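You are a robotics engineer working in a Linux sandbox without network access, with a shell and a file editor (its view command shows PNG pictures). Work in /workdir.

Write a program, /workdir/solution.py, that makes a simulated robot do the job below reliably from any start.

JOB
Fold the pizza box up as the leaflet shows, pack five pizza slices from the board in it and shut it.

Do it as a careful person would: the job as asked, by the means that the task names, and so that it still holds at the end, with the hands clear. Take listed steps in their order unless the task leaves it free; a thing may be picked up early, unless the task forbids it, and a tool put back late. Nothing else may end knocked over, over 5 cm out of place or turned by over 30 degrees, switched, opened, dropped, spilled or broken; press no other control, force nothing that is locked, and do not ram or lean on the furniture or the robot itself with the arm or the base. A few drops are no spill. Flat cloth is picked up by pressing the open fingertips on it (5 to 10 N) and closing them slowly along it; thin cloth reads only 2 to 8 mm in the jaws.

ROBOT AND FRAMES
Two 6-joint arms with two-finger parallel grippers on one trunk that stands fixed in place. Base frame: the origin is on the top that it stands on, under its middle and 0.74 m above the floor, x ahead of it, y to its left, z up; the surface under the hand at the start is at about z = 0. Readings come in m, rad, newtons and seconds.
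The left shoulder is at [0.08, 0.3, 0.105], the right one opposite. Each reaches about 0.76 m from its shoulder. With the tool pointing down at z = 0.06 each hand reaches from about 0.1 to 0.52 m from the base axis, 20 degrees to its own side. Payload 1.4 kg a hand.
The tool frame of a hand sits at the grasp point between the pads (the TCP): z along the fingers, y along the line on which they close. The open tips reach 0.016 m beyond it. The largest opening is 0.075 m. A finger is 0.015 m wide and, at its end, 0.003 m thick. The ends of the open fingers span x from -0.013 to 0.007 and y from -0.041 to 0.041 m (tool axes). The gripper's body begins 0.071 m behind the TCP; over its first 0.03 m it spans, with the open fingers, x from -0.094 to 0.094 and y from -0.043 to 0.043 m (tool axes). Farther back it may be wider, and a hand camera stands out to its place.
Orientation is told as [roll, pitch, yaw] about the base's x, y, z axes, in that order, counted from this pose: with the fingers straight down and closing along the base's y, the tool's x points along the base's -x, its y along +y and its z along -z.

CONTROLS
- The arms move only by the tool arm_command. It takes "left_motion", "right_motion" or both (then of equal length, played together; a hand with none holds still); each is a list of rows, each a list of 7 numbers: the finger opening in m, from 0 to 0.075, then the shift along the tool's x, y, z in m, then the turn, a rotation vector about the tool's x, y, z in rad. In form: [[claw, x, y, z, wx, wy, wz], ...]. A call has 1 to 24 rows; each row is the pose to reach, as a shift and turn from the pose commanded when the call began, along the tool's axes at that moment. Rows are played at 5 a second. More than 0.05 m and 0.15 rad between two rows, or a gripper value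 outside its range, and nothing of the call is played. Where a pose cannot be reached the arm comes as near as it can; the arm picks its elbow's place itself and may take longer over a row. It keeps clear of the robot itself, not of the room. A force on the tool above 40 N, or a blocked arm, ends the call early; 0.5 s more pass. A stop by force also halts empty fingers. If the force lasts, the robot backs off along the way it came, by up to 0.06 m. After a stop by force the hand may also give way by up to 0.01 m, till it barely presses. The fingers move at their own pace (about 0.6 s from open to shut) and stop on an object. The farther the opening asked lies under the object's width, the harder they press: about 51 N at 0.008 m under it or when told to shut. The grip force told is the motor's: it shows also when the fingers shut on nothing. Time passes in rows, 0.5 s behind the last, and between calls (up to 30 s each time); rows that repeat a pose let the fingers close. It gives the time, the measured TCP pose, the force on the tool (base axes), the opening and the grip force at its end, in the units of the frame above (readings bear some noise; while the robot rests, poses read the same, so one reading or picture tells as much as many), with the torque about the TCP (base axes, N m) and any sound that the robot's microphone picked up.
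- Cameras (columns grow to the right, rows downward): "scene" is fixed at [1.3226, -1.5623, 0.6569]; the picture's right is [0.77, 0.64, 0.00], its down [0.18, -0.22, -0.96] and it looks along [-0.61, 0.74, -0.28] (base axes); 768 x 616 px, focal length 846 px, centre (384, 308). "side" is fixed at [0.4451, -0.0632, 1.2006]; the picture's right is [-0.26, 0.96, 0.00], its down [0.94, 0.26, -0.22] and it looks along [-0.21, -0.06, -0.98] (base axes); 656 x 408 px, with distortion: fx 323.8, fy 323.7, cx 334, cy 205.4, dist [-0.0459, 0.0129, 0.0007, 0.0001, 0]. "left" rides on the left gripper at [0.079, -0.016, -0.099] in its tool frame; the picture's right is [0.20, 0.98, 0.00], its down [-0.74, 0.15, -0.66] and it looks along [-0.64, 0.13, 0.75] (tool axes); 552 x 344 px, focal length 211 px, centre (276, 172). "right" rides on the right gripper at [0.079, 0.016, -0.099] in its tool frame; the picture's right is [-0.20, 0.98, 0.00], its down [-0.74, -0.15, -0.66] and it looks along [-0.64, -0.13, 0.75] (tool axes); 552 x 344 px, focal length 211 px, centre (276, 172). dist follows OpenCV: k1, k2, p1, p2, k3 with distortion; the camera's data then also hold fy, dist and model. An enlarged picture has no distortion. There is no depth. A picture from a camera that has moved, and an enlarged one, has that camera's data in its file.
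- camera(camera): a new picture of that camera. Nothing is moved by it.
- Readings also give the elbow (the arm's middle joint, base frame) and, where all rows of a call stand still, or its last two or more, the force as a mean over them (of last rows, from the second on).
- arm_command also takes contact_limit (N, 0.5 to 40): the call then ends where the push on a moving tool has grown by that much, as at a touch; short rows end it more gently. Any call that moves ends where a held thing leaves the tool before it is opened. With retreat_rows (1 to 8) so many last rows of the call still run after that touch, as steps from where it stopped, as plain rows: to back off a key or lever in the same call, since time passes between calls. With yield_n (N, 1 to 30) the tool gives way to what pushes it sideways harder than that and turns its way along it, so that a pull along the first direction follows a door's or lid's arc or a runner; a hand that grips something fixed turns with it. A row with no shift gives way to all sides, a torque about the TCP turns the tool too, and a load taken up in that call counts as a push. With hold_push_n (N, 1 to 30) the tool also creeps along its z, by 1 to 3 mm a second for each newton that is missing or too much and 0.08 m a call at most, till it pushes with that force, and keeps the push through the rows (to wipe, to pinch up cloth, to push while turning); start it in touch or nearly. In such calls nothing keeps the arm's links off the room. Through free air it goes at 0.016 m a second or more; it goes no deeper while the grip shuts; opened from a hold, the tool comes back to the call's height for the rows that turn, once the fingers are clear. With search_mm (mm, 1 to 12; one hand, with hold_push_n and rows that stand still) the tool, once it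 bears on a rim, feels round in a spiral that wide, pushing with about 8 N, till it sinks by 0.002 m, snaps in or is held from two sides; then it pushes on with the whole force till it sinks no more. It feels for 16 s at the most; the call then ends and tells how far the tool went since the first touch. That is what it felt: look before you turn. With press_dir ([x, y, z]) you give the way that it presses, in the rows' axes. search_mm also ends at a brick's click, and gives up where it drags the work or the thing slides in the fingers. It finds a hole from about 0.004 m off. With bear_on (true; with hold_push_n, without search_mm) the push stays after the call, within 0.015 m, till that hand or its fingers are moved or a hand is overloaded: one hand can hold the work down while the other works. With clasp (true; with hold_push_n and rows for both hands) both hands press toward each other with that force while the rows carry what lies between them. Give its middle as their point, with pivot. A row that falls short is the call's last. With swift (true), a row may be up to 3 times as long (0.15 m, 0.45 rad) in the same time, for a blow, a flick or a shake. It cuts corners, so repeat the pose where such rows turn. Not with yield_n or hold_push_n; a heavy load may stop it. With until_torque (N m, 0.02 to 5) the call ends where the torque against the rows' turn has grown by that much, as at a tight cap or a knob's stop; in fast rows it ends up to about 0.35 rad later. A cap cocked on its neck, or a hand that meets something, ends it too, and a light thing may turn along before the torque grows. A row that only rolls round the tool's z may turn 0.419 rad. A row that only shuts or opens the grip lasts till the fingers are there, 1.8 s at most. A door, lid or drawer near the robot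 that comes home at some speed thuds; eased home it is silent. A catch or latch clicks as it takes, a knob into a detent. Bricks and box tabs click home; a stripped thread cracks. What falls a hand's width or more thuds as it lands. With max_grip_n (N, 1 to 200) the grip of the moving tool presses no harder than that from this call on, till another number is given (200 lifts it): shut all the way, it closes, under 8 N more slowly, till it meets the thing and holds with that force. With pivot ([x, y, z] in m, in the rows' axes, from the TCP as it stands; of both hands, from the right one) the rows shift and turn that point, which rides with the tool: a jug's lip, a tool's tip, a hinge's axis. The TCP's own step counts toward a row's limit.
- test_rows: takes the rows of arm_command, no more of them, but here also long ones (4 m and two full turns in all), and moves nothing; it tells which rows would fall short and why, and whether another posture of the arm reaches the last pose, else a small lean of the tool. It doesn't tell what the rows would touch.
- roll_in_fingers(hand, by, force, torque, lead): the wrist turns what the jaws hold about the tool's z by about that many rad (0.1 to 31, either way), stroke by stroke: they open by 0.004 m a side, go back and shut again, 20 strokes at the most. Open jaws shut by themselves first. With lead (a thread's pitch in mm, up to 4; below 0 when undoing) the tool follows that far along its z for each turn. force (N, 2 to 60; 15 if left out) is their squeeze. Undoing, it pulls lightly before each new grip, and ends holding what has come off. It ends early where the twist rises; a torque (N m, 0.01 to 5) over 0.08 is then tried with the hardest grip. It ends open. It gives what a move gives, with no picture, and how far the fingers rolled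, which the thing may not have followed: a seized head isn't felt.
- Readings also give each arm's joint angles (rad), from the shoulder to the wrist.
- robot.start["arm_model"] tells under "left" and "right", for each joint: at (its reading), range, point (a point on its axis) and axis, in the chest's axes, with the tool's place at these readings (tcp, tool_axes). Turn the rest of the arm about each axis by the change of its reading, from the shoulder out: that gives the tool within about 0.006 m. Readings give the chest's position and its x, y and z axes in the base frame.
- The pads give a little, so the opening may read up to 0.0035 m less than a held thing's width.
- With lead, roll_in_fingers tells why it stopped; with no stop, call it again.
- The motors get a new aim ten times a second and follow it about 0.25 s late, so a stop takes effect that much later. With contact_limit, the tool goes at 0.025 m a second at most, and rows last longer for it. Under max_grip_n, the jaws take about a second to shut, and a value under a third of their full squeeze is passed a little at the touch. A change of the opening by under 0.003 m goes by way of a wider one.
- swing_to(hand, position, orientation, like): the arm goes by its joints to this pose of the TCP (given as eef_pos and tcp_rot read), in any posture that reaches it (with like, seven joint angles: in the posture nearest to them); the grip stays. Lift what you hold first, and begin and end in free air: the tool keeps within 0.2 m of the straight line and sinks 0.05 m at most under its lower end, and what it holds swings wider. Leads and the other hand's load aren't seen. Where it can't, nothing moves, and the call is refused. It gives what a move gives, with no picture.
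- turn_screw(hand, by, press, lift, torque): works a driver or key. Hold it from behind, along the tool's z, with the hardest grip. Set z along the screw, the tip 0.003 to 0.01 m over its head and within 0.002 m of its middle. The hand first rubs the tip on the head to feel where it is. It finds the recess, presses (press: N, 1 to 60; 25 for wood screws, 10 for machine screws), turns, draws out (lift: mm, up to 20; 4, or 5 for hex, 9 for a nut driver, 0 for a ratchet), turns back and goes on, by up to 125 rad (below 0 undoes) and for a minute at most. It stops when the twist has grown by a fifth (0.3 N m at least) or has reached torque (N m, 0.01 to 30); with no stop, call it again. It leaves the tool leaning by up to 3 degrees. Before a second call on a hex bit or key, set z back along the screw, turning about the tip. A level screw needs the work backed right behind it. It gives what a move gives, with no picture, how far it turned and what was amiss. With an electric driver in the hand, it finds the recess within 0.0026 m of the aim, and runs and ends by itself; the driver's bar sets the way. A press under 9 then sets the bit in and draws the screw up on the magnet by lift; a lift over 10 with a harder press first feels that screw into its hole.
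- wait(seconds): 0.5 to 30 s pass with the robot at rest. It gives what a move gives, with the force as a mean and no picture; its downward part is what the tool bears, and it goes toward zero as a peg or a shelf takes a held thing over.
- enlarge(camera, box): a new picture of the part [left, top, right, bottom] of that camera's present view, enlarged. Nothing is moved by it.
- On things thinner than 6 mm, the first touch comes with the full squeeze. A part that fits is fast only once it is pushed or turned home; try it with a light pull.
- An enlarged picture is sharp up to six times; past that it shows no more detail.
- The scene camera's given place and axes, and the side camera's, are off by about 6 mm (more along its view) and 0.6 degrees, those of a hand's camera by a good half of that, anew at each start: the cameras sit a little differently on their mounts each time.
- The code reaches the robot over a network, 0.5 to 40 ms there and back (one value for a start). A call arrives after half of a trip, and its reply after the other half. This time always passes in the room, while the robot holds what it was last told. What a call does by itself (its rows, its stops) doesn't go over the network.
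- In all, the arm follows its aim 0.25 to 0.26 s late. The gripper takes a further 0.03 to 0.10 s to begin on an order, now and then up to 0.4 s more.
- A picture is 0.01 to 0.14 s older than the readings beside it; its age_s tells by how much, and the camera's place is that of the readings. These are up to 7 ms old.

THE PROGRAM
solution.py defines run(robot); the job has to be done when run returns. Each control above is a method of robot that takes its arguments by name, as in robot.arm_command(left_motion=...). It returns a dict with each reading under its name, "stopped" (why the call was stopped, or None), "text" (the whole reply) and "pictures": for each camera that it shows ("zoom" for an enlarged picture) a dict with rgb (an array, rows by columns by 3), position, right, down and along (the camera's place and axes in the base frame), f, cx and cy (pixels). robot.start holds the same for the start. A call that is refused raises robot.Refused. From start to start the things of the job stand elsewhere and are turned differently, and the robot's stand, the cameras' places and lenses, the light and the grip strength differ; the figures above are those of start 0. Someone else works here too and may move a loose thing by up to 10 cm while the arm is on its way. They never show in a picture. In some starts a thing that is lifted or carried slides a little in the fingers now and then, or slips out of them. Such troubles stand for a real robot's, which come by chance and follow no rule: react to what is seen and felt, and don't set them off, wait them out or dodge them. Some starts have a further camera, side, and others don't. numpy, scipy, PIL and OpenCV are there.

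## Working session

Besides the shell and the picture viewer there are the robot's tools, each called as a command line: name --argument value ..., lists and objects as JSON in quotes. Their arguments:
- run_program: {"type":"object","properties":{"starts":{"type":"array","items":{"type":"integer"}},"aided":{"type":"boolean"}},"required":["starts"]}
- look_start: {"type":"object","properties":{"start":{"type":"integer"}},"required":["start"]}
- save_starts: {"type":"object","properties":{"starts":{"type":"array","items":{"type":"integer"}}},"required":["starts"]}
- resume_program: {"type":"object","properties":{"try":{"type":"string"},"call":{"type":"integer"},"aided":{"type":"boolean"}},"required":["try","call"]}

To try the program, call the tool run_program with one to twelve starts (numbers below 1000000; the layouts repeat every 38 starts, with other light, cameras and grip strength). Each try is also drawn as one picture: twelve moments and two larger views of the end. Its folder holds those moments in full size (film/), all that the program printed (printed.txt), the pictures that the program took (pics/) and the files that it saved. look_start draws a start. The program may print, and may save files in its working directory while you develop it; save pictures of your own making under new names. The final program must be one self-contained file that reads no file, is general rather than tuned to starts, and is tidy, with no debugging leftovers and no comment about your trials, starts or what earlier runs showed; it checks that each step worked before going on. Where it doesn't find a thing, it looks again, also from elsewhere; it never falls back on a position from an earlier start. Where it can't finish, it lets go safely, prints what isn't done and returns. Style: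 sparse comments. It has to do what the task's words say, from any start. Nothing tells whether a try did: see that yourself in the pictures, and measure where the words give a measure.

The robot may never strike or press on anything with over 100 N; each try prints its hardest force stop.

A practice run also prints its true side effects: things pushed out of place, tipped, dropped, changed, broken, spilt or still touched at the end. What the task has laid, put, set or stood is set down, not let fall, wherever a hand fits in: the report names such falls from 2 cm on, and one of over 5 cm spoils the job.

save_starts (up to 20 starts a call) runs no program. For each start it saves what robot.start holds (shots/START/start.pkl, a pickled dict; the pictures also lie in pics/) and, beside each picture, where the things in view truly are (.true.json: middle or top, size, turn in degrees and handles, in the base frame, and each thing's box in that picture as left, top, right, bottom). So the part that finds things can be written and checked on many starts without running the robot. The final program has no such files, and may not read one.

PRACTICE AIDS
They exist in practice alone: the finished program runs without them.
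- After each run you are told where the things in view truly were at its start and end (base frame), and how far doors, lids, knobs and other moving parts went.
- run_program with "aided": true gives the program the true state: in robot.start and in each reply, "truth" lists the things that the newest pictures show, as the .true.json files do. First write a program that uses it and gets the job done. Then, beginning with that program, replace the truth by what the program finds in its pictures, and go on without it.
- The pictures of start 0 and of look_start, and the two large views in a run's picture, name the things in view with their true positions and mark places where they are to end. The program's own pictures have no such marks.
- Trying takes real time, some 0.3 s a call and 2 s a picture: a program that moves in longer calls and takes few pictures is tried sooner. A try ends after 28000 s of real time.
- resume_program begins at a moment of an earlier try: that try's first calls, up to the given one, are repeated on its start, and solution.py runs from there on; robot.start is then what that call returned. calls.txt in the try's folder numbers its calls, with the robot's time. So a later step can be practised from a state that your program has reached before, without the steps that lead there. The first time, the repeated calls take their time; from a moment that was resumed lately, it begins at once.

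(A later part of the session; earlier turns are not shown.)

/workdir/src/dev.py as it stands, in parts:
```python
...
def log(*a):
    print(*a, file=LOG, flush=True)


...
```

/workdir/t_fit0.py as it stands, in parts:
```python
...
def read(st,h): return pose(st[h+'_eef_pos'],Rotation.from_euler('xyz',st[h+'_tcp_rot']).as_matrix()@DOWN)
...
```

```bash
cd /workdir; cat src/dev.py; cat rec.py; cat src/sight.py
```

```text
import pickle, time
T0 = time.time()
LOG = open('log.txt', 'w')
np.set_printoptions(suppress=True, precision=1, linewidth=200)
SHORT = {'front wall': 'front', 'wall top': 'rim', 'inner wall': 'inner', 'back wall': 'back', 'lid': 'lid', 'lid flap': 'flap',
         'left side': 'side-', 'right side': 'side+', 'left front ear': 'ear-', 'right front ear': 'ear+',
         'left back ear': 'heel-', 'right back ear': 'heel+', 'left lid wing': 'wing-', 'right lid wing': 'wing+'}
TRUTH = dict(folds={}, seen=set(), box=None, slices=[], board=None)
RECORD = []


def log(*a):
    print(*a, file=LOG, flush=True)


def note(reply):
    if not reply.get('truth'):
        return
    TRUTH['seen'] = set()
    TRUTH['slices'] = []
    for t in reply['truth']:
        n = t['name'].replace('pizza box ', '')
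        if n in SHORT:
            TRUTH['folds'][SHORT[n]] = t['now']; TRUTH['seen'].add(SHORT[n])
        elif n == 'pizza box':
            TRUTH['box'] = t
        elif n == 'pizza slice':
            TRUTH['slices'].append(t)
        elif n == 'board':
            TRUTH['board'] = t


_call = Rig.call


COUNT = [0]
SAID = set()


def _logged(self, name, **args):
    r = _call(self, name, **args)
    COUNT[0] += 1
    note(r)
    if 'left_eef_pos' in r:
        RECORD.append(dict(name=name, args=args, reply={k: v for k, v in r.items() if k not in ('pictures', 'text')}))
    if r.get('stopped'):
        log('   stopped:', r['stopped'][:110])
    for line in r['text'].split('\n'):
        if line.strip() and not line.startswith(('time', 'left_', 'right_', 'chest', 'truth', 'left joints allow', 'right joints allow')) and name not in ('camera', 'enlarge') and line[:40] not in SAID:
            log('   TEXT', line[:250])
            if 'short' not in line and 'sound' not in line and 'click' not in line:
                SAID.add(line[:40])
    return r


Rig.call = _logged


def true_box():
    b = TRUTH['box']
    return flat_pose(b['centre'][0], b['centre'][1], rad(b['yaw'] - 90))


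def show(g, h, tag=''):
    b = TRUTH['box']
    T = g.tool(h); B = g.world.box()
    w = g.now[h + '_width']
    tips = [apply(inv(B) @ T, (0, s * w / 2, TIP)) * 1000 for s in (1, -1)]
    e = np.degrees(rotvec(T[:3, :3] @ g.aim[h].T[:3, :3].T))
    ang = ' '.join(f"{k}={v:.0f}" for k, v in sorted(TRUTH['folds'].items()) if abs(v - SHOWN.get(k, 0)) > 1.5)
    SHOWN.update({k: v for k, v in TRUTH['folds'].items() if abs(v - SHOWN.get(k, 0)) > 1.5})
    f = lambda a: ','.join(f'{x:.0f}' for x in a)
    box = f" box={f(vec(*b['centre']) * 1000)} {b['yaw'] - 90:.0f} t{b['tilt']}" if b else ''
    log(f"{tag} {h[0]} tip={f((tips[0] + tips[1]) / 2)} w={w * 1000:.0f} e={f(e)} F={f(g.now[h + '_force'])} g={g.now[h + '_gripper_force']:.0f}" + (box if box != SHOWN.get('box') else '') + ' ' + ang)
    SHOWN['box'] = box


SHOWN = {}


def true_site():
    b = TRUTH['board']
    return Site(np.eye(4), vec(1, 1), flat_pose(*b['centre'][:2], rad(b['yaw'])), [true_slice(t) for t in TRUTH['slices']])


def true_slice(t):
    return pose(vec(*t['centre']) - 0.01 * Z, turn(Z, rad(t['yaw'])))


def true_check_box(self, hand):
    w = self.world
    view = self.view(hand)
    before = w.x.copy()
    w.loosen(0.003, 0.015)
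    share = w.fit([view])
    b = TRUTH['box']
    err = w.x[:2] - b['centre'][:2] - (0.003, 0.004)
    log('   check', round(share, 2), 'moved', (w.x[:2] - before[:2]) * 1e3, 'err', err * 1e3)
    if np.linalg.norm(err) > 0.008:
        log('   BAD CHECK')
        w.put_box(shifted(true_box(), vec(0.003, 0.004, 0)))
        if np.linalg.norm(w.x[:2] - before[:2]) > 0.015:
            raise Snag('box moved')
    return w.box()


def true_check_slice(self, hand, piece):
    self.view(hand)
    t = min(TRUTH['slices'], key=lambda t: np.linalg.norm(t['centre'][:2] - piece[:2, 3]))
    d = np.linalg.norm(t['centre'][:2] - piece[:2, 3])
    if d > 0.015:
        self.view('scene', piece[:3, 3], 0.3)
        raise Snag(f'slice moved {d:.3f}')
    return shifted(piece, vec(*(t['centre'][:2] - piece[:2, 3]) + (0.003, 0.004), 0))


Hands.check_box, Hands.check_slice = true_check_box, true_check_slice


def true_angles():
    return {n: TRUTH['folds'].get(n, 0.0) for n in FOLDS}


VIEWS = []
_view = Rig.view


def _kept(self, camera, around=None, half=0.3):
    v = _view(self, camera, around, half)
    VIEWS.append(dict(camera=camera, jpg=cv2.imencode('.jpg', v.rgb, [cv2.IMWRITE_JPEG_QUALITY, 96, cv2.IMWRITE_JPEG_SAMPLING_FACTOR, cv2.IMWRITE_JPEG_SAMPLING_FACTOR_444])[1], f=v.f, centre=v.centre, told=v.told, call=COUNT[0], job=getattr(self, 'job_name', None),
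                      reply={k: a for k, a in self.now.items() if k not in ('pictures', 'text')}, x=self.world.x.copy(), P=self.world.P.copy(),
                      truth=pickle.loads(pickle.dumps(TRUTH))))
    return v


Rig.view = _kept


def dump(g):
    pickle.dump(_plain(dict(views=VIEWS, record=RECORD, start=dict(g.robot.start))), open('rec.pkl', 'wb'))
    log(f'real {time.time() - T0:.0f} sim {g.now["time"]:.0f} cpu {time.process_time():.0f}')


def variant(tag, options):
    import os
    for i in range(99):
        try:
            os.close(os.open(f'/tmp/variant_{tag}_{i}', os.O_CREAT | os.O_EXCL))
            break
        except FileExistsError:
            pass
    OPT.update(options[i % len(options)])
    log('variant', i, OPT, os.getcwd())


def true_look(g, h):
    w = g.world
    view = g.view(h)
    g.view('scene', w.box()[:3, 3] + 0.03 * Z, 0.3)
    if OPT.get('side_view') and 'side' in g.fixed:
        g.view('side', w.box()[:3, 3] + 0.03 * Z, 0.3)
    b = true_box()
    if np.linalg.norm(b[:2, 3] + (0.003, 0.004) - w.x[:2]) > 0.012 or abs(wrap(yaw_of(b) - w.x[2])) > 0.07:
        w.put_box(shifted(b, vec(0.003, 0.004, 0)))
    w.loosen(0.008, 0.04)
    for k, v in true_angles().items():
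        w.assume(w.index(k), rad(v), 0.04 if abs(v) > 1 else 0)
    share = w.fit([view])
    b = TRUTH['box']
    if np.linalg.norm(w.x[:2] - b['centre'][:2] - (0.003, 0.004)) > 0.007:
        log('   BAD FIT', (w.x[:2] - b['centre'][:2]) * 1e3)
        w.put_box(shifted(true_box(), vec(0.003, 0.004, 0)))
    ang = ' '.join(f"{k}={v:.0f}" for k, v in sorted(TRUTH['folds'].items()) if abs(v - SHOWN.get(k, 0)) > 1.5)
    SHOWN.update(TRUTH['folds'])
    log('   fit', round(share, 2), 'err', (w.x[:2] - b['centre'][:2]) * 1e3, round(deg(wrap(w.x[2] - rad(b['yaw'] - 90))), 1), ' tip= ' + ang)


def true_slices(g):
    g.view('side', g.site.board[:3, 3], 0.6)
    g.site.board = true_site().board
    B = inv(true_box())
    g.site.slices = [true_slice(t) for t in TRUTH['slices'] if np.abs(apply(B, t['centre'])[:2] / (0.09, 0.135)).max() > 1]
    log('   slices', len(g.site.slices), [(*(apply(B, t['centre']) * 1e3).round().tolist(), round(t['yaw'] - TRUTH['box']['yaw']) % 180) for t in TRUTH['slices']
                      if np.abs(apply(B, t['centre'])[:2] / (0.09, 0.135)).max() <= 1])


_play = Hands.play


def _shown(self, hand, move, box):
    _play(self, hand, move, box)
    show(self, hand, ' ')
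    if SNAP and self.job_name[0] in SNAP:
        self.view('scene', box[:3, 3] + 0.04 * Z, 0.25)


Hands.play = _shown
_take = Hands.take_hold


def _taken(self, hand, *a):
    _take(self, hand, *a)
    show(self, hand, '  hold')


Hands.take_hold = _taken
SNAP = set()
SKIP = set()
TRIED = []


def work(g, until=None, most=40):
    h, snags, picks = 'right', 0, None
    for _ in range(most):
        key = [p.tobytes() for p in g.site.slices]
        if not picks or picks[0] != key:
            picks = key, [] if OPT.get('empty') else [g.picks(p) for p in g.site.slices]
        jobs = [j for j in coming_jobs(true_angles(), picks[1]) if j.name not in SKIP]
        if not jobs or jobs[0].name == until or (jobs[0].rank > 3 and true_angles()['inner'] + true_angles()['rim'] < 160):
            return
        if g.now['time'] > OPT.get('limit', 1250):
            log('OUT OF TIME')
            return
        t = time.process_time()
        ready = ready_jobs(jobs)
        choice = g.choose(ready)
        try:
            if choice:
                job, h = choice[:2]
                g.job_name = job.name
                TRIED.append(job.name)
                if TRIED.count(job.name) >= {'lock': 2, 'press': 3, 'shut': 3, 'raise': 4, 'tuck': 2}.get(job.name[0], 5):
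                    SKIP.add(job.name)
                log(f'# {job.name} {h} cost {choice[2].cost:.1f} call {COUNT[0]} t={g.now["time"]:.0f} cpu {time.process_time() - t:.1f}')
                g.perform(*choice)
                if job.name == ('raise', 'lid'):
                    TRUTH['folds'].update(back=deg(g.world.fold('back')), lid=0)
            else:
                g.job_name = ('drag', 'box')
                h = g.relocate(jobs, ready)
                log(f'# drag {h}', g.world.x[:3] * [1e3, 1e3, 57.3], f'cpu {time.process_time() - t:.1f}')
        except Snag as e:
            log('SNAG', e)
            snags += 1
            g.tries[g.job_name] += 1
            if 'no place' in str(e):
                SKIP.add(ready[0].name)
            if snags > 8:
                return
            g.view('scene', g.world.box()[:3, 3] + 0.03 * Z, 0.25)
            g.recover()
        true_look(g, h)
        if jobs[0].rank in (5, 6):
            true_slices(g)


def _plain(o):
    if isinstance(o, dict):
        return {k: _plain(v) for k, v in o.items()}
    if isinstance(o, (list, tuple)):
        return (list if isinstance(o, list) else tuple)(_plain(v) for v in o)
    return o
import sys,pickle,cv2,numpy as np
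def load(run):
    r=pickle.load(open(f'/workdir/runs/{run}/rec.pkl','rb'))
    for v in r['views']:
        if 'jpg' in v: v['rgb']=cv2.imdecode(v['jpg'],1)
    return r
if __name__=='__main__':
    r=load(sys.argv[1]); a,b=int(sys.argv[2]),int(sys.argv[3]); cam=sys.argv[4] if len(sys.argv)>4 else 'scene'
    cols=int(sys.argv[5]) if len(sys.argv)>5 else 3
    W=1440//cols
    t=[]
    for v in r['views']:
        if a<=v['call']<=b and (cam=='all' or v['camera']==cam or (cam=='hand' and v['camera'] in('left','right'))):
            im=cv2.resize(v['rgb'],(W,int(W*0.75)),interpolation=cv2.INTER_AREA).copy(); cv2.putText(im,f"{v['call']} {v['job']}",(4,16),0,0.5,(255,255,0),1); t.append(im)
    while len(t)%cols: t.append(t[0]*0)
    cv2.imwrite('/workdir/pics/m.png',np.vstack([np.hstack(t[i:i+cols]) for i in range(0,len(t),cols)])[...,::-1])


class Plan:
    """A level raster in a frame's x and y, onto which pictures are laid."""

    def __init__(self, frame, low, high, cell, height=0.0):
        self.frame, self.low, self.cell = frame, vec(*low), cell
        self.xy = np.stack(np.meshgrid(*[np.arange(a, b + cell / 2, cell) for a, b in zip(low, high)], indexing='ij'), -1)
        self.points = apply(frame, np.insert(self.xy, 2, height, 2))

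    def lay(self, world, view):
        """The log colours of the cells, and which of them are in sight."""
        uv, depth = view.project(world.eye(view), self.points)
        colour = view.sample(view.log, uv)
        seen = ~np.isnan(colour[..., 0]) & (depth > 0.04) & (view.sample(world.robot_mask(view), uv, 1) == 0)
        return np.nan_to_num(colour, nan=4.0), seen


def warmth(colour):
    return colour[..., 0] - colour[..., 2]


def find_table(world, views, board):
    """The rectangle around the robot that is as grey as its top, with the warmer floor outside."""
    plan = Plan(np.eye(4), (-1, -1), (1, 1), 0.008)
    votes, count = np.zeros((2, *plan.xy.shape[:2]))
    near = (np.linalg.norm(plan.xy - (0.1, 0), axis=2) < 0.5)
    for view in views:
        colour, seen = plan.lay(world, view)
        seen &= (np.linalg.norm(plan.xy, axis=2) < 0.9) & (plan.xy[..., 0] > -0.1) & (outside(board, BOARD, plan.xy) > 0.02)
        if (seen & near).sum() > 50:
            warm = ndimage.median_filter(warmth(colour), 3)
            grey = min(0.25, np.percentile(warm[seen & near], 30))
            weight = seen * (0.4 if view.camera == 'scene' else 1)
            votes, count = votes + weight * np.clip((grey + 0.17 - warm) / 0.1, -1, 1), count + weight
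    votes = votes / (count + 0.3) + 0.5 * (outside(board, BOARD, plan.xy) < 0.02)
    middle, best = len(votes) // 2, (-np.inf,)
    for yaw in np.radians(np.arange(-45, 45, 1.5)):
        at = (plan.xy @ turn(Z, yaw)[:2, :2].T - plan.low) / plan.cell
        turned = ndimage.map_coordinates(votes, np.moveaxis(at, 2, 0), order=1)
        edges = np.array([[middle - 12, middle + 12]] * 2)
        for axis in (1, 0) * 3:
            sums = np.cumsum(np.moveaxis(turned, axis, 0)[:, slice(*edges[1 - axis])].sum(1) + 0.01)
            edges[axis] = np.argmin(sums[:middle - 10]) + 1, middle + 11 + np.argmax(sums[middle + 10:])
        best = max(best, (turned[slice(*edges[0]), slice(*edges[1])].sum(), yaw, (edges - 0.5) * plan.cell - 1), key=lambda b: b[0])
    _, yaw, edges = best
    return flat_pose(0, 0, yaw) @ pose((*edges.mean(1), 0)), np.diff(edges)[:, 0] / 2
```

```bash
cd /workdir; ls runs | grep 040; head -90 runs/040_start43/log.txt | cut -c1-200
```

```text
040_start0
040_start1
040_start11
040_start14
040_start39
040_start4
040_start43
040_start44
040_start49
040_start5
040_start52
040_start6
variant 9 {'wing': (60, 130), 'flap': (55, 125), 'side': (78, 176), 'side_view': 1} /workdir/runs/040_start43
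cal left 0.51 [-0.5 -2.8] [ 0.3  0.2 -0.2]
cal left 0.67 [-1.9 -0.2] [ 1.3 -0.7 -0.1]
cal left 0.63 [-4.3  0.4] [ 2.2 -2.9 -1.5]
cal left 0.69 [-6.  2.] [ 3.  -1.9 -3.8]
cal right 0.85 [-0.3  2.1] [ 1.5 -1.   0.5]
cal right 0.8 [1.2 2.3] [1.7 0.  1. ]
cal right 0.62 [0.4 1.4] [ 2.5 -0.5 -0.1]
cal right 0.9 [1.5 2.3] [ 2.9  0.1 -2.6]
# ('pry', 'side-') left cost 0.0 call 37 t=66 cpu 0.2
   check 0.5 moved [2.1 0.2] err [ 0.6 -1.4]
  l tip=-42,-146,-0 w=75 e=0,0,0 F=1,-0,12 g=0 box=252,87,2 -13 t0 
  l tip=-41,-141,-0 w=62 e=0,0,0 F=1,-6,10 g=5 box=252,89,2 -13 t0 
  l tip=-43,-116,11 w=28 e=5,-0,2 F=2,2,10 g=0 box=252,101,2 -11 t0 
  l tip=-35,-165,64 w=75 e=-3,-0,-1 F=-1,1,0 g=0 
   fit 0.49 err [3.5 6.6] -0.4  tip= 
# ('pry', 'side-') left cost 0.0 call 49 t=91 cpu 0.2
   check 0.63 moved [ 1.  -4.3] err [ 1.6 -1.7]
  l tip=-1,-146,-0 w=75 e=0,0,0 F=2,0,12 g=0 
  l tip=0,-143,-1 w=56 e=-0,-0,0 F=-1,-3,7 g=4 box=253,104,2 -11 t0 
  l tip=1,-117,9 w=19 e=5,-1,2 F=-0,-1,6 g=0 box=253,116,2 -10 t0 
  l tip=6,-166,63 w=75 e=-4,-0,-1 F=-2,2,-1 g=0 
   fit 0.62 err [3.1 5.6] 0.2  tip= 
# ('pry', 'side+') left cost 0.0 call 59 t=104 cpu 0.2
   check 0.55 moved [-1.9 -3. ] err [-1.8 -1.4]
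  l tip=-0,148,-1 w=75 e=0,0,0 F=0,-2,15 g=0 
  l tip=1,143,-0 w=56 e=0,-0,-0 F=-2,2,3 g=2 box=252,115,2 -10 t0 
  l tip=3,116,10 w=19 e=-5,-1,2 F=-2,3,4 g=0 box=247,102,2 -12 t0 
  l tip=4,159,60 w=75 e=2,-1,1 F=-0,1,-0 g=0 
   fit 0.68 err [-1.1  1.9] -0.9  tip= 
# ('pry', 'side-') left cost 0.0 call 70 t=120 cpu 0.2
   check 0.62 moved [ 4.8 -0.2] err [ 0.7 -2.4]
  l tip=-1,-145,-0 w=75 e=0,0,0 F=-1,1,8 g=0 
  l tip=-1,-143,-1 w=64 e=-0,0,-0 F=-0,-5,12 g=5 box=247,101,2 -12 t0 
  l tip=-1,-116,10 w=22 e=5,-1,1 F=-0,0,8 g=0 box=246,110,2 -11 t0 
  l tip=3,-159,63 w=75 e=-2,0,-1 F=-2,4,-0 g=0 
   fit 0.65 err [4.  2.5] -0.1  tip= 
# ('pry', 'side-') left cost 0.0 call 80 t=134 cpu 0.2
   check 0.63 moved [0.9 0.3] err [ 1.9 -1.2]
  l tip=-2,-145,-0 w=75 e=0,0,0 F=2,-1,11 g=0 
  l tip=-2,-143,-1 w=59 e=-0,0,-0 F=0,-5,10 g=7 box=246,113,2 -11 t0 
  l tip=-1,-117,9 w=20 e=5,-1,2 F=0,-2,6 g=0 box=245,125,2 -9 t0 
  l tip=6,-166,64 w=75 e=-4,-0,-1 F=-0,1,0 g=0 
   fit 0.62 err [3.6 6.3] 0.1  tip= 
# ('pry', 'side+') left cost 0.0 call 90 t=147 cpu 0.2
   check 0.58 moved [-1.  -3.5] err [-0.4 -1.2]
  l tip=-1,146,-0 w=75 e=0,0,0 F=0,-0,8 g=0 
  l tip=-0,142,-1 w=58 e=0,0,-0 F=-0,3,8 g=5 
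  l tip=2,118,11 w=22 e=-4,-1,2 F=-2,3,5 g=0 box=241,117,2 -11 t0 
  l tip=4,159,62 w=74 e=2,-1,1 F=0,-1,-1 g=0 box=242,117,2 -11 t0 
   fit 0.66 err [-1.3  2. ] -0.4  tip= 
# ('pry', 'side+') left cost 0.0 call 100 t=162 cpu 0.2
   check 0.62 moved [ 2.2 -0.8] err [-2.1 -2.9]
  l tip=-1,149,0 w=74 e=0,0,0 F=-1,0,6 g=0 
  l tip=-0,144,-0 w=58 e=0,-0,-0 F=-0,2,7 g=4 
  l tip=1,118,12 w=25 e=-4,-0,1 F=-2,3,3 g=0 box=238,109,1 -12 t0 
  l tip=5,159,59 w=75 e=2,-1,2 F=0,1,-1 g=0 box=238,109,2 -12 t0 
   fit 0.66 err [-0.4  1.7] -0.9  tip= 
# ('pry', 'side-') left cost 0.0 call 110 t=174 cpu 0.1
   check 0.62 moved [4.2 0.3] err [ 0.8 -1.9]
  l tip=-2,-144,0 w=75 e=0,0,0 F=2,-1,10 g=0 
  l tip=-1,-142,-1 w=59 e=-0,1,0 F=-0,-4,9 g=7 box=238,112,2 -12 t0 
  l tip=-1,-115,10 w=23 e=5,-1,2 F=0,-1,9 g=0 box=238,125,2 -10 t0 
  l tip=4,-165,63 w=75 e=-4,-0,-1 F=-2,2,0 g=0 
   fit 0.65 err [3.3 4.8] -0.4  tip= 
# ('pry', 'side+') left cost 0.0 call 120 t=189 cpu 0.4
   check 0.57 moved [-1.1 -2.9] err [-0.8 -2.1]
  l tip=1,149,-0 w=75 e=0,0,0 F=0,-1,6 g=0 
  l tip=1,144,-1 w=59 e=0,-0,-0 F=2,5,12 g=7 box=238,126,2 -10 t0 
  l tip=3,117,11 w=19 e=-4,-1,2 F=-1,1,6 g=0 box=234,119,2 -12 t0 
  l tip=4,158,59 w=75 e=2,-1,1 F=1,-0,-1 g=0 box=234,118,2 -12 t0 
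   fit 0.7 err [0.1 2.8] -0.6  tip= 
# ('pry', 'side+') left cost 0.0 call 130 t=204 cpu 0.3
   check 0.61 moved [ 1.4 -1.2] err [-1.5 -2.4]
  l tip=-1,149,-0 w=75 e=0,0,0 F=-0,-1,10 g=0 
  l tip=-0,143,-0 w=56 e=0,0,-0 F=-0,4,8 g=5 box=233,117,2 -12 t0 
  l tip=7,110,5 w=0 e=-6,-2,3 F=2,-3,4 g=25 box=229,107,2 -15 t0 
  l tip=4,159,60 w=75 e=2,-1,1 F=0,-0,-1 g=0 box=229,108,2 -14 t0 
   fit 0.66 err [-0.7  2. ] -1.0  tip= 
# ('press', 'side-') left cost 1.3 call 140 t=218 cpu 0.5
   check 0.67 moved [ 3.7 -0.7] err [ 0.  -2.7]
  l tip=-1,-133,1 w=75 e=0,0,0 F=-0,0,8 g=0 
  l tip=0,-101,6 w=10 e=0,1,1 F=-0,-3,14 g=0 box=230,110,2 -14 t0 
  l tip=4,-148,59 w=75 e=-1,-0,-1 F=1,-1,-1 g=0 box=230,111,2 -14 t0 
   fit 0.65 err [3.3 1.2] -0.3  tip= 
# ('press', 'side-') left cost 1.3 call 149 t=232 cpu 0.6
   check 0.64 moved [ 1.9 -0.2] err [ 2.1 -3.1]
  l tip=-1,-135,1 w=75 e=0,0,0 F=1,0,10 g=0 
  l tip=-0,-101,6 w=10 e=1,0,1 F=1,-1,12 g=0 box=231,115,2 -14 t0 
  l tip=3,-148,62 w=75 e=-1,-0,-0 F=0,-1,-1 g=0 box=232,116,2 -14 t0 
```

```bash
cd /workdir; cat src/geom.py src/kin.py src/body.py src/space.py
```

```text
import collections
import contextlib
import functools
import itertools
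import math
import re

import cv2
import numpy as np
from scipy import linalg, ndimage, optimize, sparse, spatial
from scipy.sparse import csgraph
from scipy.spatial.transform import Rotation

X, Y, Z = np.eye(3)
DOWN = np.diag([-1.0, 1.0, -1.0])
rad, deg = math.radians, math.degrees


def vec(*a):
    return np.array(a, float)


def unit(v):
    return v / np.linalg.norm(v)


def turn(axis, angle):
    return Rotation.from_rotvec(np.asarray(axis, float) * angle).as_matrix()


def rotvec(R):
    return Rotation.from_matrix(R).as_rotvec()


def pose(p=(0, 0, 0), R=None):
    T = np.eye(4)
    T[:3, 3] = p
    if R is not None:
        T[:3, :3] = R
    return T


def inv(T):
    return pose(-T[:3, :3].T @ T[:3, 3], T[:3, :3].T)


def apply(T, p):
    p = np.asarray(p, float)
    return p @ np.swapaxes(T[..., :3, :3], -1, -2) + (T[..., :3, 3] if p.ndim == 1 else T[..., None, :3, 3])


def about(point, axis, angle):
    R = turn(axis, angle)
    return pose(point - R @ point, R)


def shifted(T, d):
    return pose(T[:3, 3] + d, T[:3, :3])


def blend(A, B, s):
    w = rotvec(B[:3, :3] @ A[:3, :3].T)
    return pose(A[:3, 3] + s * (B[:3, 3] - A[:3, 3]), turn(w, s) @ A[:3, :3])


def gap(A, B):
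    return np.linalg.norm(A[:3, 3] - B[:3, 3]), np.linalg.norm(rotvec(B[:3, :3] @ A[:3, :3].T))


def wrap(a):
    return (a + math.pi) % (2 * math.pi) - math.pi


def flat_pose(x, y, yaw):
    return pose((x, y, 0), turn(Z, yaw))


def yaw_of(T):
    return math.atan2(T[1, 0], T[0, 0])


def axes(z, y):
    z = unit(np.asarray(z, float))
    y = unit(y - (y @ z) * z)
    return np.column_stack([np.cross(y, z), y, z])


# The gripper as boxes in the tool's axes: fingers, rail, motor and camera.
GRIPPER = np.array([((-50, -45, -54), (7, 45, 16)), ((-94, -47, -75), (7, 47, -54)), ((-94, -33, -200), (-12, 33, -75)),
                    ((-12, -28, -122), (98, 28, -88))]) / 1000


class Chain:
    """Closed-form kinematics of one arm, measured off the robot's own arm model."""

    def __init__(self, start, hand):
        m = start['arm_model'][hand]
        chest = vec(*start['chest position'])
        use = [0, 1, 3, 4, 5, 6]
        self.at = np.array(m['at'])[use]
        self.range = np.array(m['range'])[use]
        self.point = np.array(m['point'])[use] + chest
        self.axis = np.array([unit(vec(*a)) for a in np.array(m['axis'])[use]])
        u, _, vt = np.linalg.svd(np.array(m['tool_axes']).T)
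        self.home = pose(chest + m['tcp'], u @ vt)
        self.twist = np.zeros((6, 4, 4))
        self.twist[:, :3, :3] = np.cross(np.eye(3), self.axis[:, None])
        self.twist[:, :3, 3] = np.cross(self.point, self.axis)
        self.base = self.point[0, :2]
        self.sign = np.sign([self.axis[0, 2], 1, 1, 1, 1, 1])
        out = np.cross(self.axis[1], Z)
        self.yaw0 = math.atan2(out[1], out[0]) - self.sign[0] * self.at[0]
        n = np.cross(self.axis[4], self.axis[5])
        s = np.linalg.solve(np.column_stack([self.axis[4], -self.axis[5], n]), self.point[5] - self.point[4])
        wrist = self.point[4] + s[0] * self.axis[4]
        self.wrist = apply(inv(self.home), wrist)
        plane = [complex(p[2], (p[:2] - self.base) @ out[:2]) for p in (*self.point[1:4], wrist)]
        self.shoulder = plane[0]
        self.links = np.diff(plane)
        self.rest = turn(Z, -self.yaw0 - self.sign[0] * self.at[0])
        self.tilt_axis = self.rest @ self.axis[4]
        self.roll_axis = self.rest @ self.axis[5]

    def frames(self, q):
        """How each link has moved from the model's posture; for one posture or a stack of them."""
        d = (np.asarray(q) - self.at)[..., None, None]
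        T = np.eye(4) + np.sin(d) * self.twist + (1 - np.cos(d)) * (self.twist @ self.twist)
        return list(itertools.accumulate(np.moveaxis(T, -3, 0), np.matmul))

    def forward(self, q):
        return self.frames(q)[-1] @ self.home

    def jacobian(self, q):
        F = self.frames(q)
        axis = np.array([T[:3, :3] @ a for T, a in zip(F, self.axis)])
        point = np.array([apply(T, p) for T, p in zip(F, self.point)])
        return np.hstack([np.cross(axis, (F[-1] @ self.home)[:3, 3] - point), axis]).T

    def joints(self, Ts, error=0.0):
        """Joint readings for a stack of tool poses, and how far each pose is from the arm's limits (rad)."""
        Ts = np.asarray(Ts)
        R = Ts[:, :3, :3]
        w = Ts[:, :3, 3] + R @ self.wrist
        d = w[:, :2] - self.base
        yaw = np.arctan2(d[:, 1], d[:, 0])
        out = np.column_stack([np.cos(yaw), np.sin(yaw), 0 * yaw])
        side = np.cross(Z, out)
        z = R[:, :, 2]
        lean = np.arcsin(np.clip((z * side).sum(1), -1, 1))
        pitch = np.arctan2((z * out).sum(1), z[:, 2]) % (2 * math.pi)
        z0 = self.rest @ self.home[:3, 2]
        swing = pitch - math.atan2(z0[0], z0[2]) % (2 * math.pi)
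        a, b, c = self.links
        reach = w[:, 2] + 1j * np.hypot(*d.T) - c * np.exp(1j * swing) - self.shoulder
        cos = (np.abs(reach) ** 2 - abs(a) ** 2 - abs(b) ** 2) / (2 * abs(a) * abs(b))
        bend = np.arccos(np.clip(cos, -1, 1))
        d3 = bend - np.angle(b / a)
        d2 = np.angle(reach / (a + b * np.exp(1j * d3)))
        q = np.empty((len(Ts), 6))
        q[:, 0] = self.sign[0] * wrap(yaw - self.yaw0)
        q[:, 1] = self.at[1] + d2
        q[:, 2] = self.at[2] + d3
        q[:, 3] = self.at[3] + wrap(swing - d2 - d3)
        q[:, 4] = self.at[4] + np.sign(self.tilt_axis[0]) * (lean - math.asin(z0[1]))
        x = np.cross(side, z)
        x /= np.maximum(np.linalg.norm(x, axis=1, keepdims=True), 1e-9)
        roll = np.arctan2((np.cross(x, R[:, :, 0]) * z).sum(1), (x * R[:, :, 0]).sum(1))
        x0, h0 = unit(np.cross(Y, z0)), self.rest @ self.home[:3, 0]
        roll -= math.atan2(np.cross(x0, h0) @ z0, x0 @ h0)
        q[:, 5] = self.at[5] + np.sign(self.roll_axis @ z0) * wrap(roll)
        q -= error
        room = np.minimum(q - self.range[:, 0], self.range[:, 1] - q).min(1)
        room = np.minimum(room, np.where(cos < 1, bend - 0.25, -0.25 - (cos - 1)))
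        close = np.nonzero((np.hypot(*d.T) < 0.27) & (room > 0))[0]
        for share, radius in ((0, 0.062), (0.25, 0.041), (0.5, 0.041)):
            spot = self.shoulder + share * a * np.exp(1j * d2[close, None])
            spot = np.r_[self.base, 0] + spot.imag * out[close] + spot.real * Z - Ts[close, :3, 3]
            spot = np.einsum('nji,nj->ni', R[close], spot)[:, None]
            apart = np.linalg.norm(np.maximum(np.maximum(GRIPPER[:, 0] - spot, spot - GRIPPER[:, 1]), 0), axis=2).min(1)
            room[close] = np.minimum(room[close], 10 * (apart - radius))
        return q, room


HANDS = ('left', 'right')
TIP = 0.016
# Convex pieces of one finger, closed, on the tool's +y side, and of the gripper's body (tool axes).
FINGER = [np.array([(x, y, z) for x0, x1, t, z in piece for x in (x0, x1) for y in (0, t)]) / 1000 for piece in (
    [(-4, 6, 3, 16), (-27, 7, 8, -8)], [(-27, 7, 8, -8), (-52, 7, 17, -32)], [(-52, 7, 17, -32), (-92, 7, 24, -43), (-92, 7, 24, -56)])]


def block(lo, hi):
    return np.array([(x, y, z) for x in (lo[0], hi[0]) for y in (lo[1], hi[1]) for z in (lo[2], hi[2])], float)


RAIL, MOTOR, MOUNT = (block(*corners) for corners in GRIPPER[1:])
POST = [(vec(0, 0, 0.005), vec(0, 0, 0.07), 0.05), (vec(0, 0, 0.07), vec(-0.16, 0, 0.62), 0.025)]


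def finger_pieces(opening):
    return [(p + (0, opening / 2, 0)) * (1, s, 1) for p in FINGER for s in (1, -1)]


def arm_capsules(chain, q):
    p = [apply(T, a) for T, a in zip(chain.frames(q), chain.point)]
    wrist = apply(chain.forward(q), chain.wrist)
    return [(p[0] * (1, 1, 0), p[0], 0.042), (p[0], p[1], 0.052), (p[1], p[2], 0.04), (p[2], p[2] + 0.3 * (p[3] - p[2]), 0.078),
            (p[2], p[3], 0.055), (p[3], wrist, 0.045), (wrist, wrist + 1.6 * (p[4] - wrist), 0.042)]


def capsule_hull(a, b, r):
    ball = np.vstack([np.eye(3), -np.eye(3), block(-np.ones(3), np.ones(3)) / 3 ** 0.5]) * r * 1.15
    return np.vstack([a + ball, b + ball])


# The gripper as balls (x, y, z, radius in tool axes): one closed finger, and the body.
FINGER_BALLS = np.array([(x, y, z, r) for xs, y, z, r in [
    ((1,), 1.5, 12, 4), ((2, -12), 3, 2, 5), ((2, -11, -24), 4, -10, 5.5), ((0, -18, -37), 7, -24, 8), ((-3, -28, -55), 10, -38, 11),
    ((-5, -42, -80), 12, -50, 12)] for x in xs]) / 1000
BODY_BALLS = np.array([(x, y, -65, 12) for x in (-83, -57, -31, -4) for y in (-36, -12, 12, 36)]
                      + [(-53, 0, z, 44) for z in (-110, -150, -190)] + [(x, 0, -110, 27) for x in (10, 42, 74)]) / 1000
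FINGERS = 2 * len(FINGER_BALLS)
HAND_BALLS = np.vstack([FINGER_BALLS, FINGER_BALLS * (1, -1, 1, 1), BODY_BALLS])
SPREAD = np.outer(np.sign(HAND_BALLS[:, 1]) * (np.arange(len(HAND_BALLS)) < FINGERS), (0, 0.5, 0, 0))


def carried(Ts, balls):
    centres = apply(Ts, balls[..., :3])
    return np.concatenate([centres, np.broadcast_to(balls[..., 3:], centres.shape[:-1] + (1,))], -1)


def string_of_balls(capsules, counts, extra=0.0):
    return np.concatenate([np.concatenate([a + (b - a) * s, np.full(a.shape[:-1] + (1,), r + extra)], -1)[..., None, :]
                           for (a, b, r), n in zip(capsules, counts) for s in np.linspace(0, 1, n)], -2)


def hand_balls(Ts, jaw):
    return carried(Ts, HAND_BALLS + np.asarray(jaw)[..., None, None] * SPREAD)


def arm_balls(chain, qs, jaw):
    """Fingers, gripper body and arm, for a stack of postures."""
    arm = string_of_balls(arm_capsules(chain, qs)[2:], (6, 2, 5, 2, 2), 0.006)
    return np.concatenate([hand_balls(chain.forward(qs), jaw), arm[..., 1:, :]], -2)


class Space:
    """Things to keep clear of: slabs (frame, low corner, high corner) and balls."""

    def __init__(self, slabs=(), balls=None):
        self.slabs = list(slabs)
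        balls = np.zeros((0, 4)) if balls is None else balls.reshape(-1, 4)
        self.trees = [(r, spatial.cKDTree(balls[balls[:, 3] == r, :3])) for r in np.unique(balls[:, 3])]

    def clearance(self, balls):
        """The free distance around each ball."""
        centre = balls[..., :3]
        free = np.ones(centre.shape[:-1])
        for T, low, high in self.slabs:
            p = (centre - T[:3, 3]) @ T[:3, :3]
            free = np.minimum(free, np.linalg.norm(np.maximum(np.maximum(low - p, p - high), 0), axis=-1))
        for r, tree in self.trees:
            free = np.minimum(free, tree.query(centre, distance_upper_bound=r + 0.12)[0] - r)
        return free - balls[..., 3]


TABLE_SLAB = (np.eye(4), vec(-2, -2, -1), vec(2, 2, 0))
POST_BALLS = string_of_balls(POST, (2, 16))


def card_slabs(box, folds, without=()):
    return [(box @ T, vec(*PANELS[name]['outline'].min(0), 0), vec(*PANELS[name]['outline'].max(0), THICK))
            for name, T in panel_frames(folds).items() if name not in without]


def lying(folds):
    return [name for name, T in panel_frames(folds).items() if apply(T, np.insert(PANELS[name]['outline'], 2, 0, 1))[:, 2].max() < 0.008]


def joint_path(postures, step=0.07):
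    out = [postures[0][None]]
    for a, b in zip(postures, postures[1:]):
        out.append(np.linspace(a, b, 1 + max(1, math.ceil(np.abs(b - a).max() / step)))[1:])
    return np.vstack(out)


def free_path(chain, space, qa, qb, jaw, load=None):
    """Postures that lead from qa to qb through free air, or None."""
    low, high = chain.range[:, 0] + 0.1, chain.range[:, 1] - 0.1

    def free(qs):
        balls = arm_balls(chain, qs, jaw)
        return space.clearance(balls if load is None else np.concatenate([balls, carried(chain.forward(qs), load)], -2))

    def room(qs):
        return chain.joints(chain.forward(qs))[1].min()

    def raised(q, by):
        up = chain.joints([shifted(chain.forward(q), by * Z)])[0][0]
        return np.clip(np.r_[up[:5], q[5]], low, high)

    def routes():
        rng = np.random.default_rng(1)
        yield []
        for top in (0.08, 0.11, 0.15, 0.2, 0.26):
            yield [raised(q, max(0.0, top - chain.forward(q)[2, 3])) for q in (qa, qb)]
        for k in range(100):
            middle = np.clip((qa + qb) / 2 + rng.normal(size=6) * (0.2 + k / 100), low, high)
            yield [raised(qa, rng.uniform(0, 0.12)), raised(middle, rng.uniform(0, 0.2)), raised(qb, rng.uniform(0, 0.12))]

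    ends, least = free(np.array([qa, qb])) - 0.003, min(0.07, room(np.array([qa, qb])) - 0.02)
    for margin in (0.015, 0.006):
        for route in routes():
            qs = joint_path([qa, *route, qb])
            gone = np.r_[0, np.cumsum(np.abs(np.diff(qs, axis=0)).max(1))][:, None]
            need = np.minimum(margin, np.minimum(ends[0] + margin * gone, ends[1] + margin * (gone[-1] - gone)))
            if room(qs) >= least and (free(qs) >= need).all():
                return [qa, *route, qb]
```

```bash
cd /workdir; cat > t_pry.py <<'E'
import sys,re,glob
for d in sorted(glob.glob(f'runs/{sys.argv[1]}_start*')):
    L=open(d+'/log.txt').read().split('\n# ')
    print(d[5:])
    for b in L[1:]:
        if b.startswith("('pry'"):
            ls=b.split('\n')
            head=re.match(r"\('pry', '(\S+)'\) (\w)",ls[0])
            t=[l for l in ls if 'tip=' in l and ' w=' in l]
            ws=[re.search(r' w=(\S+)',l)[1] for l in t]
            F=[re.search(r'F=\S+?,\S+?,(\S+)',l)[1] for l in t]
            e=[re.search(r' e=(\S+)',l)[1] for l in t]
            a=re.findall(re.escape(head[1] if head[1]!='inner' else 'rim')+r'=(\S+)',b)
            if len(ws)>2: print('  ',head[1],head[2],'w',ws[1:3],'F',F[:3],'e',e[2],a)
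E
python3 t_pry.py 040 | head -120
```

```text
040_start0
   side+ r w ['57', '24'] F ['14', '9', '8'] e -5,1,-1 ['5']
   side+ r w ['62', '44'] F ['6', '9', '11'] e -3,1,-1 ['53', '22']
   side+ r w ['67', '42'] F ['12', '11', '11'] e -1,-0,-1 ['24', '94', '46']
   side- r w ['61', '26'] F ['9', '8', '5'] e 4,-1,-1 []
   side- r w ['58', '24'] F ['10', '8', '5'] e 4,-1,-2 []
   side- r w ['59', '25'] F ['12', '8', '6'] e 4,-1,-2 []
   side- r w ['59', '21'] F ['10', '7', '5'] e 5,-2,-2 []
   side- r w ['63', '25'] F ['8', '6', '5'] e 4,-1,-2 []
040_start1
   side+ r w ['61', '39'] F ['9', '12', '9'] e -3,-0,-1 ['15']
   side+ r w ['67', '44'] F ['7', '16', '12'] e -1,-0,-0 ['17', '64', '38']
   side- r w ['62', '38'] F ['10', '7', '11'] e 3,-1,-1 ['18']
   side- r w ['66', '44'] F ['9', '13', '7'] e 0,-0,1 ['69', '37']
   inner r w ['61', '40'] F ['10', '7', '8'] e -3,-2,-0 []
   inner r w ['66', '43'] F ['11', '12', '11'] e -1,-1,-1 ['6', '1']
   side- r w ['70', '34'] F ['10', '14', '12'] e -0,-0,-0 ['80', '47']
040_start11
   side- l w ['57', '0'] F ['19', '6', '2'] e 9,0,3 []
   side- l w ['63', '28'] F ['8', '16', '5'] e 5,-1,2 []
   side- l w ['60', '0'] F ['12', '11', '1'] e 7,-2,2 ['6']
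   side- l w ['61', '45'] F ['6', '9', '8'] e 2,-1,2 ['54', '25']
   side- l w ['66', '12'] F ['12', '11', '7'] e 4,-0,1 ['-0', '10']
040_start14
   side+ l w ['59', '16'] F ['19', '5', '3'] e -5,-2,2 []
   side+ l w ['56', '21'] F ['5', '8', '4'] e -4,-1,2 []
   side+ l w ['61', '29'] F ['5', '10', '8'] e -4,-0,2 []
   side+ l w ['61', '31'] F ['7', '11', '6'] e -4,-0,2 []
   side+ l w ['64', '30'] F ['7', '6', '6'] e -3,0,1 []
   side- l w ['61', '28'] F ['11', '7', '13'] e 5,1,2 []
   side- l w ['62', '34'] F ['10', '12', '16'] e 5,1,2 ['3']
   side- l w ['61', '45'] F ['8', '6', '18'] e 4,1,1 ['48', '20']
   side- l w ['69', '39'] F ['11', '8', '11'] e 1,0,0 ['72', '40']
   inner l w ['61', '48'] F ['5', '5', '9'] e -1,2,-1 ['22', '4']
   inner l w ['67', '46'] F ['11', '8', '8'] e -1,1,-0 ['15', '5']
   side- l w ['68', '47'] F ['9', '12', '14'] e -0,1,-0 ['18', '82', '44']
040_start39
   side+ r w ['61', '29'] F ['6', '10', '7'] e -4,-0,-2 []
   side+ r w ['61', '40'] F ['9', '10', '11'] e -3,-0,-1 ['19']
   side+ r w ['67', '48'] F ['6', '15', '13'] e -0,0,-1 ['87', '42']
   side- r w ['62', '26'] F ['10', '8', '8'] e 4,-2,-2 []
   side- r w ['62', '27'] F ['10', '8', '8'] e 3,-2,-1 ['18']
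   side- r w ['59', '42'] F ['13', '7', '12'] e 1,-1,1 ['69', '33']
   inner r w ['58', '38'] F ['12', '5', '8'] e -3,-3,-0 ['6']
   inner r w ['64', '35'] F ['10', '10', '5'] e -3,-2,0 ['18']
040_start4
   side+ r w ['64', '28'] F ['15', '7', '6'] e -4,-3,1 []
   side+ r w ['55', '14'] F ['12', '6', '4'] e -4,-4,2 []
   side+ r w ['65', '32'] F ['14', '12', '8'] e -3,-1,1 []
   side+ r w ['62', '36'] F ['7', '12', '7'] e -3,-1,1 ['18']
   side+ r w ['67', '43'] F ['15', '10', '11'] e -1,-0,-1 ['66', '34']
   side- r w ['61', '24'] F ['11', '10', '8'] e 5,1,1 []
   side- r w ['57', '8'] F ['10', '8', '4'] e 6,2,1 []
   side- r w ['59', '5'] F ['7', '13', '4'] e 6,2,1 []
   side- r w ['61', '9'] F ['9', '10', '3'] e 6,2,1 []
   side- r w ['61', '29'] F ['7', '10', '8'] e 4,2,1 []
040_start43
   side- l w ['62', '28'] F ['12', '10', '10'] e 5,-0,2 []
   side- l w ['56', '19'] F ['12', '7', '6'] e 5,-1,2 []
   side+ l w ['56', '19'] F ['15', '3', '4'] e -5,-1,2 []
   side- l w ['64', '22'] F ['8', '12', '8'] e 5,-1,1 []
   side- l w ['59', '20'] F ['11', '10', '6'] e 5,-1,2 []
   side+ l w ['58', '22'] F ['8', '8', '5'] e -4,-1,2 []
   side+ l w ['58', '25'] F ['6', '7', '3'] e -4,-0,1 []
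   side- l w ['59', '23'] F ['10', '9', '9'] e 5,-1,2 []
   side+ l w ['59', '19'] F ['6', '12', '6'] e -4,-1,2 []
   side+ l w ['56', '0'] F ['10', '8', '4'] e -6,-2,3 []
040_start44
   side+ l w ['58', '23'] F ['5', '10', '6'] e -3,2,1 ['8']
   side+ l w ['54', '44'] F ['10', '11', '11'] e -0,1,-1 ['55', '23']
   side+ l w ['58', '41'] F ['9', '13', '15'] e -0,1,-1 ['26', '74', '34']
   side- l w ['60', '33'] F ['12', '8', '8'] e 3,-2,1 ['10']
   side- l w ['64', '40'] F ['7', '8', '14'] e 3,-0,1 ['12']
   side- l w ['67', '35'] F ['8', '13', '12'] e 3,-1,1 []
   side- l w ['67', '28'] F ['7', '9', '12'] e 3,-1,1 []
   side- l w ['70', '42'] F ['11', '12', '20'] e 3,-0,1 []
   inner l w ['62', '49'] F ['19', '12', '9'] e -2,2,0 ['16']
   inner l w ['68', '50'] F ['12', '15', '12'] e -1,1,-0 ['58', '28']
040_start49
   side- l w ['64', '18'] F ['12', '12', '3'] e 6,-1,2 ['5']
   side- l w ['65', '45'] F ['9', '12', '8'] e 3,-1,2 ['49', '28']
   side+ l w ['64', '25'] F ['8', '11', '5'] e -4,-3,1 []
   side+ l w ['61', '36'] F ['6', '10', '7'] e -3,-2,1 ['17']
   side+ l w ['67', '45'] F ['7', '9', '9'] e -1,-0,-0 ['71', '36']
   inner l w ['62', '40'] F ['8', '12', '9'] e -2,2,-1 ['14']
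   inner l w ['67', '50'] F ['8', '10', '12'] e -1,1,-1 ['54', '26']
040_start5
   side- l w ['62', '0'] F ['6', '12', '2'] e 7,-1,2 ['2']
   side- l w ['60', '44'] F ['10', '11', '13'] e 3,0,1 ['48', '19']
   side+ l w ['62', '28'] F ['12', '8', '7'] e -3,-1,1 []
   side+ l w ['61', '24'] F ['17', '7', '5'] e -4,-1,1 []
   side+ l w ['62', '26'] F ['6', '12', '9'] e -4,-0,1 []
   side+ l w ['61', '35'] F ['7', '11', '8'] e -3,0,1 ['13']
   side- l w ['66', '43'] F ['5', '10', '14'] e 0,0,-0 ['86', '42']
   side+ l w ['64', '44'] F ['14', '10', '9'] e -1,0,-0 ['60', '30']
   inner l w ['64', '44'] F ['10', '8', '10'] e -2,2,-1 ['2']
040_start52
   side+ l w ['58', '21'] F ['12', '6', '5'] e -5,-2,2 []
   side+ l w ['55', '23'] F ['15', '5', '6'] e -4,-1,2 ['2']
   side+ l w ['58', '7'] F ['5', '10', '3'] e -5,-3,3 ['22']
   side+ l w ['63', '40'] F ['11', '7', '13'] e -1,1,-1 ['74', '34']
   side- l w ['60', '11'] F ['13', '8', '5'] e 6,-0,2 []
   side- l w ['60', '0'] F ['6', '9', '2'] e 8,-0,2 []
   side- l w ['63', '30'] F ['9', '11', '14'] e 5,1,2 ['4']
   side- l w ['60', '45'] F ['7', '6', '17'] e 4,0,1 ['51', '21']
   side- l w ['70', '43'] F ['13', '10', '11'] e 1,1,1 ['88', '43']
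   inner l w ['60', '17'] F ['7', '15', '5'] e -5,3,1 []
   inner l w ['61', '19'] F ['6', '8', '5'] e -5,2,1 ['5']
   inner l w ['61', '14'] F ['7', '8', '3'] e -5,2,1 []
   inner l w ['63', '47'] F ['14', '10', '14'] e -1,2,-1 ['38', '13']
   inner l w ['67', '47'] F ['5', '9', '12'] e -0,1,-0 ['48', '20']
040_start6
   side+ l w ['57', '27'] F ['8', '9', '7'] e -3,2,1 ['9']
   side+ l w ['54', '44'] F ['8', '8', '10'] e -1,1,-1 ['58', '26']
   side+ l w ['55', '39'] F ['11', '8', '15'] e -0,1,-1 ['28', '80', '38']
   side- l w ['60', '23'] F ['12', '10', '6'] e 4,-3,1 []
   side- l w ['61', '34'] F ['11', '7', '11'] e 3,-2,1 ['10']
   side- l w ['70', '40'] F ['8', '13', '17'] e 3,-0,1 ['12']
   side- l w ['68', '37'] F ['8', '14', '14'] e 3,-1,1 []
   side- l w ['67', '42'] F ['12', '9', '16'] e 3,-0,1 []
```

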